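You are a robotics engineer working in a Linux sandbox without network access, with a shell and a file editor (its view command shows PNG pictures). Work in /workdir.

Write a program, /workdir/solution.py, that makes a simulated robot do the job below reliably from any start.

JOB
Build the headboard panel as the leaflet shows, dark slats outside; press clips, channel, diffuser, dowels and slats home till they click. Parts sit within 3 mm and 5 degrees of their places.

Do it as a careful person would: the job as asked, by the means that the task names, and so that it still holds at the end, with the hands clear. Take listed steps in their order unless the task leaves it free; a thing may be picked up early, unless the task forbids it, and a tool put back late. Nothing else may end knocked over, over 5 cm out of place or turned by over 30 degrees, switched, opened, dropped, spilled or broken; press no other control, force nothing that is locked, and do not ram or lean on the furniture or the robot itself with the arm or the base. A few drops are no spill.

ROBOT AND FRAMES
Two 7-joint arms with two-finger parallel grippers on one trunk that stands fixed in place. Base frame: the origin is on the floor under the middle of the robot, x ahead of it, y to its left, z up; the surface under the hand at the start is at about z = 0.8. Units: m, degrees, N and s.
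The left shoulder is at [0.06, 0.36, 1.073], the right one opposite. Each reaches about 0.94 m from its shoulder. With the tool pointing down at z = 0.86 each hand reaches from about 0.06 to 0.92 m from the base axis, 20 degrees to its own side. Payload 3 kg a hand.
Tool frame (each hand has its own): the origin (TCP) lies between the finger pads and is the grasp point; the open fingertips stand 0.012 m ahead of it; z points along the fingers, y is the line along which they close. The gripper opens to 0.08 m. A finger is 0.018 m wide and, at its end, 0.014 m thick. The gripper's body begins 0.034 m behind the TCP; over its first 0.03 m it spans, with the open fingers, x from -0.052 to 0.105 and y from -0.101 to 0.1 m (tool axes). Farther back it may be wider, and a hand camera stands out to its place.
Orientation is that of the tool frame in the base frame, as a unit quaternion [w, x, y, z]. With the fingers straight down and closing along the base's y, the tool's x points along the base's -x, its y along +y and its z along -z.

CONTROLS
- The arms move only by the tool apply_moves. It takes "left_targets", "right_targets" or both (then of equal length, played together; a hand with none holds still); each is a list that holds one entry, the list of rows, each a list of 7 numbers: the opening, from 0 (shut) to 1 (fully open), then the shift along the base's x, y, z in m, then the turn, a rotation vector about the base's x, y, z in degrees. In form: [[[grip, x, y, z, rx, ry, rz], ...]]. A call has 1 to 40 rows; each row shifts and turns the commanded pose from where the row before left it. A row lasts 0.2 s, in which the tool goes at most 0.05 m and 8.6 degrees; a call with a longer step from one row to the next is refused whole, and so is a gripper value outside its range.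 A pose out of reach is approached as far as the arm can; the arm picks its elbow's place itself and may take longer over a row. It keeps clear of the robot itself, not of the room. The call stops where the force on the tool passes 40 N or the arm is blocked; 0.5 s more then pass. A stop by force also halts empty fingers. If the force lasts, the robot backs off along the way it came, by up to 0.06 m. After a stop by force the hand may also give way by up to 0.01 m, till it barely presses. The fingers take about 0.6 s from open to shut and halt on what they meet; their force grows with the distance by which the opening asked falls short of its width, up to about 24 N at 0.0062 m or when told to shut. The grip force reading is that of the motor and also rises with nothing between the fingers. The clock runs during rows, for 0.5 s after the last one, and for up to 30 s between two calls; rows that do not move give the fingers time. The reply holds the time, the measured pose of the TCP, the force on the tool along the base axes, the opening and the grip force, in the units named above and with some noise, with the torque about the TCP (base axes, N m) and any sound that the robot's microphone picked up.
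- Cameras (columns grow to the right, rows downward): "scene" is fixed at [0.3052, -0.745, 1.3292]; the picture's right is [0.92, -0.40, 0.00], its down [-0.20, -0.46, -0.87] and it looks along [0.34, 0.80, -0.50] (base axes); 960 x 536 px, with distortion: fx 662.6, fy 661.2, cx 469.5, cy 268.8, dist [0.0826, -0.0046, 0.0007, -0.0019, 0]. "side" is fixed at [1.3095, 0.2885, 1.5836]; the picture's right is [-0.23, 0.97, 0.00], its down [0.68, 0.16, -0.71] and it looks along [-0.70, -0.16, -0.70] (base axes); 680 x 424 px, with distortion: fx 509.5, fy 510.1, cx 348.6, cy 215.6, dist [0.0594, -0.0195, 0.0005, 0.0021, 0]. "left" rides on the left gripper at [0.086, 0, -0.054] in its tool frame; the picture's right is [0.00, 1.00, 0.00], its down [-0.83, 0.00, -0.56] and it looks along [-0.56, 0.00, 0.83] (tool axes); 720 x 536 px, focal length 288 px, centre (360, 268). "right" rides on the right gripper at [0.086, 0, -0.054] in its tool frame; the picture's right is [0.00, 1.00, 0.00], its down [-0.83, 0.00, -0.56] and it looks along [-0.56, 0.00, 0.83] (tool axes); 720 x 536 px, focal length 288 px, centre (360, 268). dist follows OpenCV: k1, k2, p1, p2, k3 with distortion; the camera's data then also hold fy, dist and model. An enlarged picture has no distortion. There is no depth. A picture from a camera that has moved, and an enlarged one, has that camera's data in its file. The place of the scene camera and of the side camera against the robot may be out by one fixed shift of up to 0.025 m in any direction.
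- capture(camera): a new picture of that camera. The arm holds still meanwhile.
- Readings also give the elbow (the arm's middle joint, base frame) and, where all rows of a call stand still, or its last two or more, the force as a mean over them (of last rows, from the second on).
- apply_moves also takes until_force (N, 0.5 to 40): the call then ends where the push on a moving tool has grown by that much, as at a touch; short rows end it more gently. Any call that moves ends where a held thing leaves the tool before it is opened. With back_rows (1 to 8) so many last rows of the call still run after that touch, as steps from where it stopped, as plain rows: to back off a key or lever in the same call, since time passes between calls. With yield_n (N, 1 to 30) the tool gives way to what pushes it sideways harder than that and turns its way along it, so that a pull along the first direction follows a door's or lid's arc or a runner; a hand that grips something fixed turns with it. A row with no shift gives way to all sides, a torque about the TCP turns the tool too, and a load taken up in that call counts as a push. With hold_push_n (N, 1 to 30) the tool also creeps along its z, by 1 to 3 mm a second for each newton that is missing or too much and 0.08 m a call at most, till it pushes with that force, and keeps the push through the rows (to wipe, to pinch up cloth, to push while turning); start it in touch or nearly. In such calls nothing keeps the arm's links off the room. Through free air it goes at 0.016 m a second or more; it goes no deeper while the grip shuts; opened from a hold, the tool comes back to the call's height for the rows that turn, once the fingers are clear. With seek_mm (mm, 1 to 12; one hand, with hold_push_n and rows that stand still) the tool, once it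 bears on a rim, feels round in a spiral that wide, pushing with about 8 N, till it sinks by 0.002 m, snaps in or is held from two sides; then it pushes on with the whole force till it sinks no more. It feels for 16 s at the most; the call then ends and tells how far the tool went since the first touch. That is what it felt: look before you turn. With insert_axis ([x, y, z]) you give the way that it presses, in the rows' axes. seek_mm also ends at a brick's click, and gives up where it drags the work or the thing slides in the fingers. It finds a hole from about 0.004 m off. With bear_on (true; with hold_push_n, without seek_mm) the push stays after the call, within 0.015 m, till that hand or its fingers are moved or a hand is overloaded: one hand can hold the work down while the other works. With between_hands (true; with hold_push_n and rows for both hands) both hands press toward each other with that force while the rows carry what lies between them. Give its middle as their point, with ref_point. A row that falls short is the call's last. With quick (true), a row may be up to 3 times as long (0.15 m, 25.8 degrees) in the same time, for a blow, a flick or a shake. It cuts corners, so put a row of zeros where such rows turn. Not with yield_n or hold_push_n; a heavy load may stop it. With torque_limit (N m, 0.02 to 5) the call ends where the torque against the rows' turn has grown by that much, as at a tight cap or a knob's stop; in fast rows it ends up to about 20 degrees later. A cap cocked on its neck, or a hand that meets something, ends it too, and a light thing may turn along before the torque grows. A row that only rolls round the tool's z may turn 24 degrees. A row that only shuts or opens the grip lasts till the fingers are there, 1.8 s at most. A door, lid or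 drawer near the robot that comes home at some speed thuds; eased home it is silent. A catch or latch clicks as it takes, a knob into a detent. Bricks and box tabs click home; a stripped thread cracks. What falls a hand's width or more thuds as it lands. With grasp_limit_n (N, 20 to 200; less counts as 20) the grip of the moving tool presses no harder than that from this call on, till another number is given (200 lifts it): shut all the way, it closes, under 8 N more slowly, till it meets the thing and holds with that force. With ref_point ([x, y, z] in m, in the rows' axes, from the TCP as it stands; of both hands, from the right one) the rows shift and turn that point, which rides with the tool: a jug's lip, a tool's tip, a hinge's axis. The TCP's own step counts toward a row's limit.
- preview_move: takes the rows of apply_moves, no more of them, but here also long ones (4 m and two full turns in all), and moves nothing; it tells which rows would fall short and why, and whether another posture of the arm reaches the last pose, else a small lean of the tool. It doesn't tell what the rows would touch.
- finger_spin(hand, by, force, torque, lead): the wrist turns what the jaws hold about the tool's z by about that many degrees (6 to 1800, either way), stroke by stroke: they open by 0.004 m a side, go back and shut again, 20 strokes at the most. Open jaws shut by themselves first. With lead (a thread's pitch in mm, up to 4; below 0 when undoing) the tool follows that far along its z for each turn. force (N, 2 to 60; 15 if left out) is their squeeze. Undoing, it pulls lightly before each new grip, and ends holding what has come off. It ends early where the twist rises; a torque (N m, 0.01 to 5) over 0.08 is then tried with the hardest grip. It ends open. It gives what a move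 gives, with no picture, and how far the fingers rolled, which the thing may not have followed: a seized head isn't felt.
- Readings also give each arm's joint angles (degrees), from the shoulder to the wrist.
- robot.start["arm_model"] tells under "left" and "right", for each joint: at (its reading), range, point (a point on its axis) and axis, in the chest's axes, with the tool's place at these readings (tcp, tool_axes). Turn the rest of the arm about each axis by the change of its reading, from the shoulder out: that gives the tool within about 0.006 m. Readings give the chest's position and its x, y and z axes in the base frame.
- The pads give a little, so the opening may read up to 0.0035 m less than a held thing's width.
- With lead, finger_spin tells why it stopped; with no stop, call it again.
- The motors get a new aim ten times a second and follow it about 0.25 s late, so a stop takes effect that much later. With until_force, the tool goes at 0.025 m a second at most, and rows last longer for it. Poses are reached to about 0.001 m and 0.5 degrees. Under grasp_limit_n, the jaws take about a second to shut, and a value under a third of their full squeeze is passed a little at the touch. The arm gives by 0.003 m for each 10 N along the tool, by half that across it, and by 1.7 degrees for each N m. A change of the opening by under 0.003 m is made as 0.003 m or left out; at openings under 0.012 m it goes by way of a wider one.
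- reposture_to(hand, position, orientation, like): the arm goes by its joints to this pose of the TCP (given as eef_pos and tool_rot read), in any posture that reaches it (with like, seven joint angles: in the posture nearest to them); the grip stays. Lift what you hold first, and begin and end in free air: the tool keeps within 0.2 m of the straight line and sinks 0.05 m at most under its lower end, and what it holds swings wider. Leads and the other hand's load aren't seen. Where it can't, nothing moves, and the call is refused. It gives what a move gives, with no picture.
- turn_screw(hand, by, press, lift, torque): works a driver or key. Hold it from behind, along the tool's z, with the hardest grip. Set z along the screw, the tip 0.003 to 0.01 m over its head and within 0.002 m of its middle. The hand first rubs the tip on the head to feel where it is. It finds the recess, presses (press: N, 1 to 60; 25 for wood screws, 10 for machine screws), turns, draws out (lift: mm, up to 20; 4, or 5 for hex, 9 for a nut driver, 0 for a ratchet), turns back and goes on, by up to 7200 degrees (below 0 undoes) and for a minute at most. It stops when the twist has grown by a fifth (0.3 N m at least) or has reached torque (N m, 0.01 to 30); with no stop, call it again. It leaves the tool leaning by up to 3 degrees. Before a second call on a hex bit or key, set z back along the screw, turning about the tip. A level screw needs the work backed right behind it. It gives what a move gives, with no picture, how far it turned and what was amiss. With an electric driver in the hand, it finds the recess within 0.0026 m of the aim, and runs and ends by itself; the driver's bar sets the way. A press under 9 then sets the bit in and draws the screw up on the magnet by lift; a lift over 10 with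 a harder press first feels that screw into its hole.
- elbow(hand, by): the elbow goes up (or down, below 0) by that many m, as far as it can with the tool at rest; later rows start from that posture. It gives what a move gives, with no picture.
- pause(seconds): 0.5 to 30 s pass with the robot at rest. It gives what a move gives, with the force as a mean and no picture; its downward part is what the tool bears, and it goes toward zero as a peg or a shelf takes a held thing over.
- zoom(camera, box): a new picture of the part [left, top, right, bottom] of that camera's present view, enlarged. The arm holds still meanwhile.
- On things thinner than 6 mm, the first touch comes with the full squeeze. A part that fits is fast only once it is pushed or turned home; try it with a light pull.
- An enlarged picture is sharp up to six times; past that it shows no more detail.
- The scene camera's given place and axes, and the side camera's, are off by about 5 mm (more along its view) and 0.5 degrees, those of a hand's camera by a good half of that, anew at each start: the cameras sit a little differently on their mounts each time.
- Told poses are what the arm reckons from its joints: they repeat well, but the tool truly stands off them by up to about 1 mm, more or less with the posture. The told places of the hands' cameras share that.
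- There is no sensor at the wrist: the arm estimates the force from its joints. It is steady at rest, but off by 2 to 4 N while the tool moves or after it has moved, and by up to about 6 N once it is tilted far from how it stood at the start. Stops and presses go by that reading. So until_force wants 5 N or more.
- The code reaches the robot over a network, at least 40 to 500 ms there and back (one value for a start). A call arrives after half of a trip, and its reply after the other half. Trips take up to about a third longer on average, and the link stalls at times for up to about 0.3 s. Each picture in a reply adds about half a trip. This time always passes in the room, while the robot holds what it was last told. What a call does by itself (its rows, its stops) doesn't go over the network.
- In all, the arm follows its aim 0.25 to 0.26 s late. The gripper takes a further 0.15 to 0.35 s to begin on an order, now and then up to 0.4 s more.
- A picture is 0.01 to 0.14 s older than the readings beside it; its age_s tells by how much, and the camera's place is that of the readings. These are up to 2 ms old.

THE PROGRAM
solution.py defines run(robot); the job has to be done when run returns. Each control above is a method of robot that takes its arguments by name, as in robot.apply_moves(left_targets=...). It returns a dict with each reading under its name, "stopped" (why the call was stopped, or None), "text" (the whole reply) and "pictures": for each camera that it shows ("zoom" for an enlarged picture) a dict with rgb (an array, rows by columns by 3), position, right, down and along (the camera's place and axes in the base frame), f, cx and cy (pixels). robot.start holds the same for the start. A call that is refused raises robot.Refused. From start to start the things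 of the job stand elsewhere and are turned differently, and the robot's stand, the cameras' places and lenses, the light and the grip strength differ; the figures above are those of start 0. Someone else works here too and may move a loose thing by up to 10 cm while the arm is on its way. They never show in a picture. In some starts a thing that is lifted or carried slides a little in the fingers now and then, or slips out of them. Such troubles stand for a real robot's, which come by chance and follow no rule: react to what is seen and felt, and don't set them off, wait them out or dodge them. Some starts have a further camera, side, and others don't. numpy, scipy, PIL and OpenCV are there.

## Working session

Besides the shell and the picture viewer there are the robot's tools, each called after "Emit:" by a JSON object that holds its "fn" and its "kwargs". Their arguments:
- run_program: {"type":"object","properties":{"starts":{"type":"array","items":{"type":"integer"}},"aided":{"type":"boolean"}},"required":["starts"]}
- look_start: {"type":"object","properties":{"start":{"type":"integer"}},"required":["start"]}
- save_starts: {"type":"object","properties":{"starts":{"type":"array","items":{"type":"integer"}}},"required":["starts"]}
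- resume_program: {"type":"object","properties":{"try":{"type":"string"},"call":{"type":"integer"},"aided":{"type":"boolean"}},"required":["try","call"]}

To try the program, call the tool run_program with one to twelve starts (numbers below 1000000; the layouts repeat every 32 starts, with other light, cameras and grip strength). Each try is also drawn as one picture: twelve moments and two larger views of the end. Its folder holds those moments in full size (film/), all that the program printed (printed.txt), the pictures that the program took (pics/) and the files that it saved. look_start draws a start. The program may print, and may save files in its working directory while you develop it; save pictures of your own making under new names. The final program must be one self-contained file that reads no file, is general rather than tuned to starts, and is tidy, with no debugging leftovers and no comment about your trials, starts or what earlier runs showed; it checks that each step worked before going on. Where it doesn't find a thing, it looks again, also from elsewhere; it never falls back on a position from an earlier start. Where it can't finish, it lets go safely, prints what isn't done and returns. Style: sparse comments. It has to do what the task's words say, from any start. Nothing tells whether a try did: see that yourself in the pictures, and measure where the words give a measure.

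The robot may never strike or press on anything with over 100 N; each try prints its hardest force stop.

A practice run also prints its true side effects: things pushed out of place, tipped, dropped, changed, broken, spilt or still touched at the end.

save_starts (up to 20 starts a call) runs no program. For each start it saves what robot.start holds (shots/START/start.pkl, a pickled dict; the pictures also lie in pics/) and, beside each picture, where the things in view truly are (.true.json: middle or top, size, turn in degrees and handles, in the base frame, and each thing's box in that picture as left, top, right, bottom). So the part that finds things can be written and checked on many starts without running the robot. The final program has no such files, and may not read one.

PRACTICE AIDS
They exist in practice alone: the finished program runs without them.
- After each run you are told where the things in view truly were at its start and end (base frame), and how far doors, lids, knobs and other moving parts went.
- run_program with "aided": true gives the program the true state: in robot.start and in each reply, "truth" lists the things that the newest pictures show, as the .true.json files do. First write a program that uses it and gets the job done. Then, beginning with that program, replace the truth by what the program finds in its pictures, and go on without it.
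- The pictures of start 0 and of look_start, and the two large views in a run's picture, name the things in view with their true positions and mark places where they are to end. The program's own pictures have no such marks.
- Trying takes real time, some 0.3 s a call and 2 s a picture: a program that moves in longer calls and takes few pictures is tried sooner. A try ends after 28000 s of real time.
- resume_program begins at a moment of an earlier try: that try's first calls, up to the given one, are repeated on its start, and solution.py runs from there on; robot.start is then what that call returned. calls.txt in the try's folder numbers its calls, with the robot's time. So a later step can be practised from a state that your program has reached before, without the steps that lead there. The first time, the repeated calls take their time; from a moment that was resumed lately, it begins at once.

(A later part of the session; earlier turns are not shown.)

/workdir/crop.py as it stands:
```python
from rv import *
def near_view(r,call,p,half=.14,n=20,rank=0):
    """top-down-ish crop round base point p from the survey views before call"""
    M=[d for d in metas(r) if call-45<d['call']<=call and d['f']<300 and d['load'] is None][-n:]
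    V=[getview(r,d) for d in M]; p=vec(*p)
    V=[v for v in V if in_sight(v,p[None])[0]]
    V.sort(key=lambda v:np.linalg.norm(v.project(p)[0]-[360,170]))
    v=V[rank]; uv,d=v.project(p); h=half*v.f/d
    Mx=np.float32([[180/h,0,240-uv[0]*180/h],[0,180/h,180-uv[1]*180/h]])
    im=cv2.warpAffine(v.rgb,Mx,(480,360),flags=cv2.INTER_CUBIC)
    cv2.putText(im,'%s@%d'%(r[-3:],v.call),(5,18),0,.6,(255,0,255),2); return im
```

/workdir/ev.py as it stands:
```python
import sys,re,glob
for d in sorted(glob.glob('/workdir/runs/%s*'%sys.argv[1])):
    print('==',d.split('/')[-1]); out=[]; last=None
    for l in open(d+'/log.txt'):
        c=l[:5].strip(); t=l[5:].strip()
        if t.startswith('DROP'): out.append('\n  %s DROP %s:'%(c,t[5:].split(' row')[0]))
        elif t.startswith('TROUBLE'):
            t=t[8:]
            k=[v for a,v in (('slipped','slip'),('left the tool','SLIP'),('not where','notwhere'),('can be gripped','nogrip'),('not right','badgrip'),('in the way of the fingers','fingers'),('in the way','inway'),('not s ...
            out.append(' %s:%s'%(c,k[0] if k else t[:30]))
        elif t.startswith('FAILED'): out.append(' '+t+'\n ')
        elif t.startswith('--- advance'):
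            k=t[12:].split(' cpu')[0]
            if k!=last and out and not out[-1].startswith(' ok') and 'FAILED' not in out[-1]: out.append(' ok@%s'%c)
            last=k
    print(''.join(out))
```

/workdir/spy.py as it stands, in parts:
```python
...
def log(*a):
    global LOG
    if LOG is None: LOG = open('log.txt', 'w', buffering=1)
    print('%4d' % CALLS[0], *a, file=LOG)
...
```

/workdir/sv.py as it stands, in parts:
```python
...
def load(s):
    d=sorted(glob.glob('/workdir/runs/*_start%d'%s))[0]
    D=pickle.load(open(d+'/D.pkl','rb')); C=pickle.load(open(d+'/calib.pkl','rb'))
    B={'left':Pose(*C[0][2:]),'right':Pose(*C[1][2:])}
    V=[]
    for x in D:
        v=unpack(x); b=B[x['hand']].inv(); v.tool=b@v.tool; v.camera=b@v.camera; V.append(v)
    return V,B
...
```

```bash
cd /workdir && python3 - <<'E'
import glob,re,collections,numpy as np,pickle
Q=collections.defaultdict(list)
for f in sorted(glob.glob('/workdir/runs/02[124]_*/log.txt')):
    for l in open(f):
        m=re.match(r'\s*\d+ (inspect \w+|held \w+|placed) (.*?) (\[|gaps).*worth (\S+)',l)
        if m: Q[m.group(1).split()[0],m.group(2)].append(float(m.group(4)))
for k in sorted(Q): v=np.sort(Q[k]); print(k,len(v),v[:7].round(2),'med %.2f'%np.median(v))
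S=pickle.load(open('shots/2/start.pkl','rb')); print(np.round(S['arm_model']['left']['range']))
E
```

```text
('held', 'channel') 21 [0.64 0.84 0.85 0.85 0.86 0.87 0.87] med 0.89
('held', 'clip') 42 [0.91 0.91 0.91 0.91 0.91 0.91 0.91] med 0.92
('held', 'dark slat') 34 [0.76 0.81 0.83 0.83 0.83 0.84 0.84] med 0.86
('held', 'diffuser') 18 [0.77 0.81 0.81 0.82 0.82 0.82 0.83] med 0.84
('held', 'diode bar') 20 [0.86 0.87 0.88 0.88 0.88 0.88 0.88] med 0.89
('held', 'dowel') 286 [0.64 0.66 0.68 0.68 0.68 0.69 0.69] med 0.84
('held', 'pale slat') 34 [0.82 0.85 0.86 0.86 0.86 0.86 0.86] med 0.89
('held', 'rail') 41 [0.7  0.71 0.72 0.73 0.73 0.74 0.74] med 0.86
('inspect', 'channel') 24 [0.25 0.76 0.81 0.81 0.82 0.82 0.82] med 0.85
('inspect', 'clip') 53 [0.62 0.67 0.79 0.83 0.88 0.89 0.9 ] med 0.92
('inspect', 'dark slat') 36 [0.72 0.9  0.9  0.91 0.91 0.91 0.91] med 0.92
('inspect', 'diffuser') 22 [0.02 0.08 0.08 0.12 0.91 0.92 0.92] med 0.93
('inspect', 'diode bar') 20 [0.81 0.88 0.9  0.9  0.91 0.91 0.91] med 0.92
('inspect', 'dowel') 201 [0.21 0.35 0.37 0.74 0.75 0.77 0.81] med 0.90
('inspect', 'pale slat') 34 [0.92 0.92 0.92 0.93 0.93 0.93 0.93] med 0.94
('inspect', 'rail') 49 [0.34 0.39 0.88 0.92 0.92 0.93 0.93] med 0.94
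('placed', 'channel') 25 [0.81 0.82 0.82 0.82 0.83 0.83 0.83] med 0.85
('placed', 'clip') 40 [0.72 0.74 0.74 0.74 0.74 0.75 0.75] med 0.77
('placed', 'dark slat') 42 [0.83 0.84 0.84 0.85 0.85 0.85 0.86] med 0.88
('placed', 'diffuser') 21 [0.86 0.87 0.87 0.87 0.88 0.88 0.88] med 0.88
('placed', 'diode bar') 20 [0.77 0.81 0.81 0.82 0.82 0.82 0.82] med 0.83
('placed', 'dowel') 269 [0.66 0.67 0.69 0.71 0.71 0.71 0.71] med 0.78
('placed', 'pale slat') 34 [0.87 0.88 0.88 0.88 0.88 0.88 0.89] med 0.90
('placed', 'rail') 40 [0.83 0.83 0.84 0.84 0.84 0.85 0.85] med 0.87
[[-164.  164.]
 [ -99.   99.]
 [-164.  164.]
 [   6.  174.]
 [-164.  164.]
 [ -33.  179.]
 [-209.  119.]]
```

```bash
cd /workdir && ls && wc -l src/*.py && cat build.sh
```

```text
__pycache__
build.sh
cal1.py
cal2.py
cal3.py
cal4.py
cal5.py
calib_0.pkl
calib_2.pkl
crop.py
dev.py
dims.py
dims2.py
drops.py
dry.py
ed.py
ev.py
ex1.py
ex2.py
ex3.py
ex4.py
ex5.py
ex6.py
ex7.py
ex_head.py
ex_util.py
kin.py
lay.py
lg.sh
lib.py
m.png
m2.png
montage.py
pics
resume.txt
runs
rv.py
shots
slides.py
sol_020.py
sol_021.py
sol_022.py
sol_024.py
solution.py
spy.py
src
st.py
start0
sv.py
t.py
t2.py
tboard.py
tcol.py
tf.py
theld.py
tmem.py
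treg.py
tsurvey.py
v1.py
v2.py
  182 src/a_core.py
  220 src/b_fit.py
  186 src/c_hand.py
  115 src/d_board.py
  257 src/e_find.py
   26 src/f_job.py
  186 src/g_plan.py
  560 src/h_job.py
 1732 total
#!/bin/bash
# build.sh: dev build (with spy.py); build.sh final: strips the DEV lines
cd /workdir
if [ "$1" = final ]; then cat src/[a-y]_*.py | sed -E 's/^( +)  ([^ ].*)  # DEV2$/\1\2/' | grep -v '# DEV$' > solution.py
else cat src/[a-y]_*.py spy.py "$@" > solution.py; fi
python3 -m py_compile solution.py
```

```bash
cd /workdir && cat src/a_core.py src/b_fit.py
```

```text
"""Assembles the headboard panel: rails, clips, channel, diode bar, diffuser, dowels, slats."""
from collections import namedtuple
from itertools import product

import cv2
import numpy as np
from scipy import ndimage as ndi
from scipy.optimize import least_squares
from scipy.spatial.transform import Rotation

cv2.setNumThreads(1)

MM = 1e-3
UP = np.array([0.0, 0.0, 1.0])
DOWN = np.diag([-1.0, 1.0, -1.0])
TIP = 12.4 * MM
LENS = np.array([0.086, 0.0, -0.054])
LENS_AXES = np.array([[0, 1, 0], [-0.82682, 0, -0.56246], [-0.56246, 0, 0.82682]]).T
WIDTH, HEIGHT = 720, 536
# From the logarithms of red, green and blue to brightness, warmth and yellowness.
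TONES = np.float32([[0, 1, -0.5], [1, 0, 1], [0, -1, -0.5]])


class Trouble(Exception):
    pass


def vec(*values):
    return np.array(values, float)


def unit(v):
    return v / np.maximum(np.linalg.norm(v, axis=-1, keepdims=True), 1e-12)


def turn(rotvec):
    return Rotation.from_rotvec(rotvec, degrees=True).as_matrix()


def rotvec(R):
    return Rotation.from_matrix(R).as_rotvec(degrees=True)


def rx(angle):
    return turn([angle, 0, 0])


def ry(angle):
    return turn([0, angle, 0])


def rz(angle):
    return turn([0, 0, angle])


def wrap(angle, period=360.0):
    return (angle + period / 2) % period - period / 2


def heading(v):
    return np.degrees(np.arctan2(v[1], v[0]))


def lattice(*ranges):
    return np.stack(np.meshgrid(*ranges), -1).reshape(-1, len(ranges))


def steps(reach, step):
    return np.arange(-int(reach / step), int(reach / step) + 1) * step


class Pose:
    def __init__(self, p, R=np.eye(3)):
        self.p, self.R = np.array(p, float), np.array(R, float)

    def __matmul__(self, other):
        if isinstance(other, Pose):
            return Pose(self.p + self.R @ other.p, self.R @ other.R)
        return np.asarray(other) @ self.R.T + self.p

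    def inv(self):
        return Pose(-self.R.T @ self.p, self.R.T)

    def moved(self, shift):
        return Pose(self.p + shift, self.R)

    @property
    def yaw(self):
        return heading(self.R[:, 0])


def downward(p, yaw=0.0, tilt=0.0):
    """Tool pose with the fingers down; a positive tilt lifts the camera."""
    return Pose(p, rz(yaw) @ ry(tilt) @ DOWN)


class View:
    """A hand camera's picture together with the pose of that hand."""

    def __init__(self, picture, tool, hand):
        self.rgb = picture["rgb"]
        self.f, self.centre = picture["f"], vec(picture["cx"], picture["cy"]) - 0.5
        self.tool, self.opening, self.neutral = tool, hand.width, hand.neutral
        self.camera = tool @ hand.mount
        self.cache = {}

    def project(self, points):
        q = (points - self.camera.p) @ self.camera.R
        depth = np.maximum(q[..., 2], 1e-3)
        return self.centre + self.f * q[..., :2] / depth[..., None], depth

    def inside(self, uv, margin=2):
        return ((uv > margin) & (uv < vec(WIDTH, HEIGHT) - 1 - margin)).all(-1)

    def ray(self, uv):
        d = (np.asarray(uv, float) - self.centre) / self.f
        return np.concatenate([d, np.ones_like(d[..., :1])], -1) @ self.camera.R.T

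    def on_level(self, uv, z):
        d = self.ray(uv)
        return self.camera.p + d * (z - self.camera.p[2]) / d[..., 2:]

    def smooth(self, sigma):
        return cv2.GaussianBlur(self.rgb.astype(np.float32), (0, 0), sigma)

    def colours(self, uv, sigma=0.7):
        """The blurred picture's colours at these pixels."""
        key = round(max(float(sigma), 0.6), 1)
        if key not in self.cache:
            self.cache[key] = np.uint16(self.smooth(key) * 256)
        return sample(self.cache[key], uv) / np.float32(256)

    def likeness(self, shape, uv, shade=0.0):
        """How well the colours at these pixels suit the part, from 0 to 1, allowing for shade and burnt-out channels."""
        rgb = self.colours(uv)
        gaps = np.log(rgb + 4) - np.float32(self.neutral + shape.tone) @ np.linalg.inv(TONES)
        gaps = np.where(rgb > 247, gaps.max(-1, keepdims=True), gaps) @ TONES
        gaps[..., 0] -= np.clip(gaps[..., 0], -shade, min(shade, 0.2))
        return np.exp(-0.1 * ((gaps / shape.spread) ** 2).sum(-1) ** 1.5)

    def strokes(self, radius):
        """Edge strength (up to 255) in eight directions, spread over the radius in pixels."""
        key = ("strokes", int(max(round(radius), 1)))
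        if key not in self.cache:
            sigma = max(key[1] / 3, 1)
            a, b = edge_field(self.smooth(sigma), 0.1 / sigma ** 0.5)
            kernel = cv2.getStructuringElement(cv2.MORPH_ELLIPSE, (2 * key[1] + 1,) * 2)
            layers = (np.maximum(a * np.cos(t) + b * np.sin(t), 0) ** 3 / (a * a + b * b + 1e-6)
                      for t in np.arange(8, dtype=np.float32) * np.float32(np.pi / 4))
            self.cache[key] = np.array([cv2.GaussianBlur(cv2.dilate(np.uint8(m * 255 + 0.5), kernel), (0, 0), key[1] / 2) for m in layers])
        return self.cache[key]


def edge_field(rgb, faint):
    """Cosine and sine of twice the edges' direction, scaled by their strength (at most 1)."""
    root = np.sqrt(rgb + 4)
    du, dv = (cv2.Sobel(root, -1, *order, scale=1 / 8) for order in ((1, 0), (0, 1)))
    ones = np.ones(3, np.float32)
    a, b = (du * du - dv * dv) @ ones, 2 * (du * dv) @ ones
    scale = np.hypot(a, b) + faint ** 2
    return a / scale, b / scale


def sample(image, uv):
    flat = uv.reshape(-1, 2).astype(np.float32)
    count = len(flat)
    flat = np.resize(flat, (count // 1024 + 1, 1024, 2))
    out = cv2.remap(image, flat, None, cv2.INTER_LINEAR, borderMode=cv2.BORDER_REPLICATE)
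    return out.reshape((-1,) + image.shape[2:])[:count].reshape(uv.shape[:-1] + image.shape[2:])


def peaks(score, grid, least):
    """The grid's points where the score has a peak, the highest first."""
    tops = (score == ndi.maximum_filter(score, 15)) & (score > least)
    return grid[tops][np.argsort(-score[tops])]


def level_grid(low, high, step, z):
    xs, ys = np.arange(low[0], high[0], step), np.arange(low[1], high[1], step)
    return np.stack([*np.meshgrid(xs, ys, indexing="ij"), np.full((len(xs), len(ys)), z)], -1)


def blocked(points, eye, middles, halves):
    """Whether the line of sight from each point to the eye passes through one of the boxes."""
    if not len(middles):
        return np.zeros(len(points), bool)
    d = (eye - points)[:, None]
    d = np.where(abs(d) < 1e-9, 1e-9, d)
    a, b = (middles - halves - points[:, None]) / d, (middles + halves - points[:, None]) / d
    enter, leave = np.minimum(a, b).max(-1), np.maximum(a, b).min(-1)
    return ((enter < leave) & (leave > 0) & (enter < 1)).any(1)


def behind_fingers(view, points, margin=0.3 * MM):
    w = view.opening / 2 / MM
    boxes = MM * np.array([box for s in (-1, 1) for box in (
        (0, s * (w + 7), 2, 9, 6.6, 8), (0, s * (w + 12), -10, 9.5, 6, 4), (0, s * (w + 18), -26, 11, 10, 12))]
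                          + [(0, 0, -70, 14, 101, 36)])
    local = view.tool.inv()
    return blocked(local @ points, local @ view.camera.p, boxes[:, :3], boxes[:, 3:] + margin)


class Shape:
    """Edge model in mm, x along the part: boxes with rounded edges, holes along z, or a rod."""

    def __init__(self, name, size, boxes=None, bevel=0.3, holes=(), rod=False, tone=(0, 0, 0), spread=(.3, .13, .04)):
        self.name, self.size, self.rod = name, MM * vec(*size), rod
        self.tone, self.spread = np.float32(tone), np.float32(spread)
        boxes = np.reshape([(0, 0, 0, *size, bevel)] if boxes is None else boxes, (-1, 7)) * MM
        self.middles, self.halves, self.bevels = boxes[:, :3], boxes[:, 3:6] / 2, boxes[:, 6]
        self.holes = np.reshape(holes, (-1, 5)) * MM
        self.corners = np.array([[x, y, z] for x in (-.5, .5) for y in (-.5, .5) for z in (-.5, .5)]) * self.size
        rows = []
        for middle, half, radius in zip(self.middles, self.halves, self.bevels):
            for along, a, b in (np.roll(np.eye(3), -k, 0) for k in range(3)):
                reach = half @ along - radius
                count = int(np.clip(np.sqrt(abs(reach) / MM) * 3, 0, 30))
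                for t in (np.arange(count) + 0.5) / count * 2 - 1:
                    for u, v in ((a, b), (a, -b), (-a, b), (-a, -b)):
                        core = middle + along * t * reach + (u + v) * (half - radius)
                        rows.append([*core, *along, *u, *v, radius])
        self.rows = np.reshape(rows, (-1, 13))

    def edges(self, eye):
        """Points and directions of the edges seen from the eye, in the part's frame."""
        if self.rod:
            return self.rod_edges(eye)
        core, along, u, v, radius = np.split(self.rows, [3, 6, 9, 12], 1)
        fu, fv = ((eye - core) * u).sum(1, keepdims=True), ((eye - core) * v).sum(1, keepdims=True)
        crease = (fu > 0) & (fv > 0)
        normal = unit(np.where(crease, u + v, abs(fv) * u + abs(fu) * v))
        keep = (((fu > 0) | (fv > 0)) & ~(crease & (radius > 1.5 * MM)))[:, 0]
        points, along = (core + radius * normal)[keep], along[keep]
        outside = points + 0.3 * MM * normal[keep]
        for x, y, radius, low, high in self.holes:
            ring, tangent = circle(20)
            ring = vec(x, y, high if eye[2] > 0 else low) + radius * ring
            points, along = np.r_[points, ring], np.r_[along, tangent]
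            outside = np.r_[outside, ring + 0.3 * MM * np.sign(eye[2]) * UP]
        seen = ~blocked(outside, eye, self.middles, self.halves - 0.3 * self.bevels[:, None])
        return points[seen], along[seen]

    def rod_edges(self, eye):
        half, radius, chamfer = self.size[0] / 2, self.size[1] / 2, self.bevels[0]
        across = vec(0, eye[1], eye[2])
        cosine = min(radius / np.linalg.norm(across), 1.0)
        toward = unit(across)
        aside = np.cross([1, 0, 0], toward) * np.sqrt(1 - cosine ** 2)
        xs = np.linspace(-1, 1, 12)[:, None] * vec(half - 2 * chamfer, 0, 0)
        points = [xs + radius * (cosine * toward + s * aside) for s in (-1, 1)]
        along = [np.tile(vec(1, 0, 0), (24, 1))]
        ring, tangent = (np.roll(a, 1, 1) for a in circle(24))
        for s in (-1, 1):
            for x, r, flat in ((half, radius - chamfer, True), (half - chamfer, radius, False)):
                rim = vec(s * x, 0, 0) + r * ring
                sight = unit(eye - rim)
                end, side = s * sight[:, 0], (sight * ring).sum(1)
                seen = (end + side > 0) & (end < 0) if flat else (end + side > 0) != (side > 0)
                seen |= flat & (end > 0)
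                points.append(rim[seen])
                along.append(tangent[seen])
        return np.concatenate(points), np.concatenate(along)


def circle(count):
    a = np.linspace(0, 2 * np.pi, count, endpoint=False)
    return np.stack([np.cos(a), np.sin(a), 0 * a], -1), np.stack([-np.sin(a), np.cos(a), 0 * a], -1)


def seek_edges(view, points, along, reach):
    """For each model point the nearest strong edge across it: its pixel, normal and weight."""
    uv, depth = view.project(points)
    tangent = unit(view.project(points + 0.1 * MM * along)[0] - uv)
    normal = tangent[:, ::-1] * [1, -1]
    scale = view.f / depth
    span = np.maximum(reach * scale, 2.5)
    steps = np.linspace(-1, 1, 21)
    sigma = max(np.median(span) / 8, 0.8)
    line = uv[:, None] + normal[:, None] * (span[:, None] * steps)[..., None]
    blur = 2 ** (round(2 * np.log2(sigma)) / 2)
    colour = sum(view.colours(line + tangent[:, None] * k * 1.5 * sigma, blur) for k in (-1, 0, 1)) / 3 + 4
    colour = colour ** 1.5 / (3 * colour.mean(1, keepdims=True))
    slope = np.linalg.norm(np.gradient(colour, axis=1), axis=-1) * (10 * sigma / span)[:, None]
    peak = (slope[:, 1:-1] >= slope[:, :-2]) & (slope[:, 1:-1] >= slope[:, 2:])
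    k = 1 + (peak * slope[:, 1:-1] * np.exp(-1.5 * steps[1:-1] ** 2)).argmax(1)
    a, b, c = (slope[np.arange(len(k)), k + d] for d in (-1, 0, 1))
    offset = (steps[k] + 0.1 * np.clip((a - c) / (2 * (a - 2 * b + c) - 1e-9), -0.5, 0.5)) * span
    weight = peak.any(1) * b ** 2 / (b ** 2 + 0.12 ** 2) * view.inside(line[:, 0]) * view.inside(line[:, -1])
    return uv + normal * offset[:, None], normal, weight


class Thing:
    def __init__(self, shape, pose, worth=1.0):
        self.shape, self.pose, self.worth, self.moved = shape, pose, worth, False

    @property
    def top(self):
        return (self.pose @ self.shape.corners)[:, 2].max()

    def distance(self, points):
        """Distance of the points from the thing's hull, below zero inside."""
        gaps = abs(self.pose.inv() @ points)
        if self.shape.rod:
            gaps = np.stack([gaps[..., 0], np.hypot(gaps[..., 1], gaps[..., 2])], -1)
        gaps = gaps - self.shape.size[:gaps.shape[-1]] / 2
        return np.linalg.norm(np.maximum(gaps, 0), axis=-1) + np.minimum(gaps.max(-1), 0)

    def hides(self, points, eye, margin=-0.5 * MM):
        local = self.pose.inv()
        return blocked(local @ points, local @ eye, self.shape.middles, self.shape.halves + margin)

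    def covers(self, points, margin=0.0):
        """Whether the points lie over or under the thing."""
        outline = cv2.convexHull(np.float32(self.pose @ self.shape.corners)[:, :2].copy())[:, 0]
        inward = unit(np.roll(outline, -1, 0) - outline)[:, ::-1] * [-1, 1]
        return (points[..., :2] @ inward.T - (outline * inward).sum(1) > -margin).all(-1)


def in_sight(view, points, others=()):
    seen = view.inside(view.project(points)[0], 4) & ~behind_fingers(view, points)
    for thing in others:
        seen &= ~thing.hides(points, view.camera.p)
    return seen


def visible_edges(shape, pose, view, others=()):
    points, along = shape.edges(pose.inv() @ view.camera.p)
    points, along = pose @ points, along @ pose.R.T
    seen = in_sight(view, points, others)
    return points[seen], along[seen]


def support(shape, pose, views, blur, shifts=np.zeros((1, 3)), others=()):
    """Share of the edges that the pictures show, for each shift; edges along and across count alike."""
    sums, counts = np.zeros((2, len(shifts))), np.zeros((2, 1))
    for view in views:
        points, along = visible_edges(shape, pose, view, others)
        if len(points) < 5:
            continue
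        uv, depth = view.project(points)
        du, dv = (view.project(points + 0.1 * MM * along)[0] - uv).T
        layer = np.round(np.arctan2(du, -dv) / (np.pi / 8)).astype(int) % 8
        u, v = np.round(view.project(points + shifts[:, None])[0]).astype(int).T
        found = view.strokes(blur * view.f / np.median(depth))[layer[:, None], v.clip(0, HEIGHT - 1), u.clip(0, WIDTH - 1)]
        lengthwise = abs(along @ pose.R[:, 0]) > 0.999
        sums += [found[lengthwise].sum(0), found[~lengthwise].sum(0)]
        counts += [[lengthwise.sum()], [(~lengthwise).sum()]]
    return (sums / (counts + 2)).mean(0) / 255


def fit_pose(shape, pose, views, reaches=(3, 1.5, 0.8, 0.5), slack=(20, 20, 20, 20, 20, 20), others=()):
    """Refines a pose on the pictures' edges; slack (mm, degrees, own axes) ties it to where it began.

    Returns the pose and the share of the model's edges that were found.
    """
    prior = pose
    stiffness = np.diag(1 / vec(*slack) ** 2)
    quality = 0.0
    for reach in np.repeat(reaches, 2):
        J, gaps, weights = [], [], []
        for view in views:
            points, along = visible_edges(shape, pose, view, others)
            if len(points) < 5:
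                continue
            target, normal, weight = seek_edges(view, points, along, reach * MM)
            uv, depth = view.project(points)
            slant = ((uv - view.centre) * normal).sum(1, keepdims=True) / view.f
            push = np.c_[normal, -slant] @ view.camera.R.T @ prior.R
            lever = (points - pose.p) @ prior.R / MM
            J.append(np.c_[push, np.radians(np.cross(lever, push))])
            gaps.append(((target - uv) * normal).sum(1) * depth / view.f / MM)
            weights.append(weight)
        if not J:
            return pose, 0.0
        J, gaps, weights = map(np.concatenate, (J, gaps, weights))
        drift = np.r_[(pose.p - prior.p) @ prior.R / MM, rotvec(prior.R.T @ pose.R)]
        step = np.zeros(6)
        for _ in range(4):
            w = weights / (1 + ((gaps - J @ step) / (0.35 * reach)) ** 2) / (0.6 * reach) ** 2
            step = np.linalg.solve(J.T @ (w[:, None] * J) + stiffness, J.T @ (w * gaps) - stiffness @ drift)
        pose = Pose(pose.p + prior.R @ step[:3] * MM, turn(prior.R @ step[3:]) @ pose.R)
        quality = np.mean(weights * np.exp(-((gaps - J @ step) / max(0.4, reach / 2)) ** 2))
    return pose, quality


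RAIL = Shape("rail", (250, 22, 22), holes=[(x, 0, 3.7, -11, 11) for x in (-78, 78)], tone=(-.17, .82, .02))
CLIP = Shape("clip", (15.8, 22.6, 15.8), [(0, 0, -6.05, 15.75, 18.9, 3.6, 0.15), (0, -10.38, 0, 15.75, 1.85, 15.7, 0.15),
                                          (0, 10.38, 0, 15.75, 1.85, 15.7, 0.15)], holes=[(0, 0, 3.5, -7.85, -4.25)],
             tone=(0, .07, -.02), spread=(.7, .12, .04))
CHANNEL = Shape("channel", (190, 18, 15), [(0, 0, -6.6, 190, 14.4, 1.8, 0.4), (0, -8.1, 0, 190, 1.8, 15, 0.5),
                                           (0, 8.1, 0, 190, 1.8, 15, 0.5)], tone=(.1, 0, -.03), spread=(.6, .2, .04))
BAR = Shape("diode bar", (186, 12, 8), [(0, 0, 0, 186, 12.3, 8, 1)] + [(15 * k - 82.5, 0, 4.6, 5.2, 5.2, 0, 0) for k in range(12)],
            tone=(.55, 1.3, .38), spread=(.3, .5, .18))
DIFFUSER = Shape("diffuser", (190, 18, 13), [(0, 0, 1.3, 190, 18, 10.4, 3.2), (0, 0, -4, 188, 13.8, 5, 1.0)],
                 tone=(.73, .19, 0), spread=(.2, .07, .03))
DOWEL = Shape("dowel", (30, 10, 10), bevel=1.25, rod=True, tone=(.25, .76, .07), spread=(.4, .13, .04))
PALE = Shape("pale slat", (190, 30, 18), holes=[(x, 0, 5.7, -9, 9) for x in (-60, 60)], tone=(.35, .79, .10))
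DARK = Shape("dark slat", (190, 30, 18), holes=[(x, 0, 5.7, -9, 9) for x in (-60, 60)], tone=(-.55, .55, -.07),
             spread=(.3, .16, .045))
RACK = Shape("rack", (265, 25.5, 10), holes=[(34 * k - 119, 0, 5.5, -5, 5) for k in range(8)], tone=(.38, .74, .07))
```

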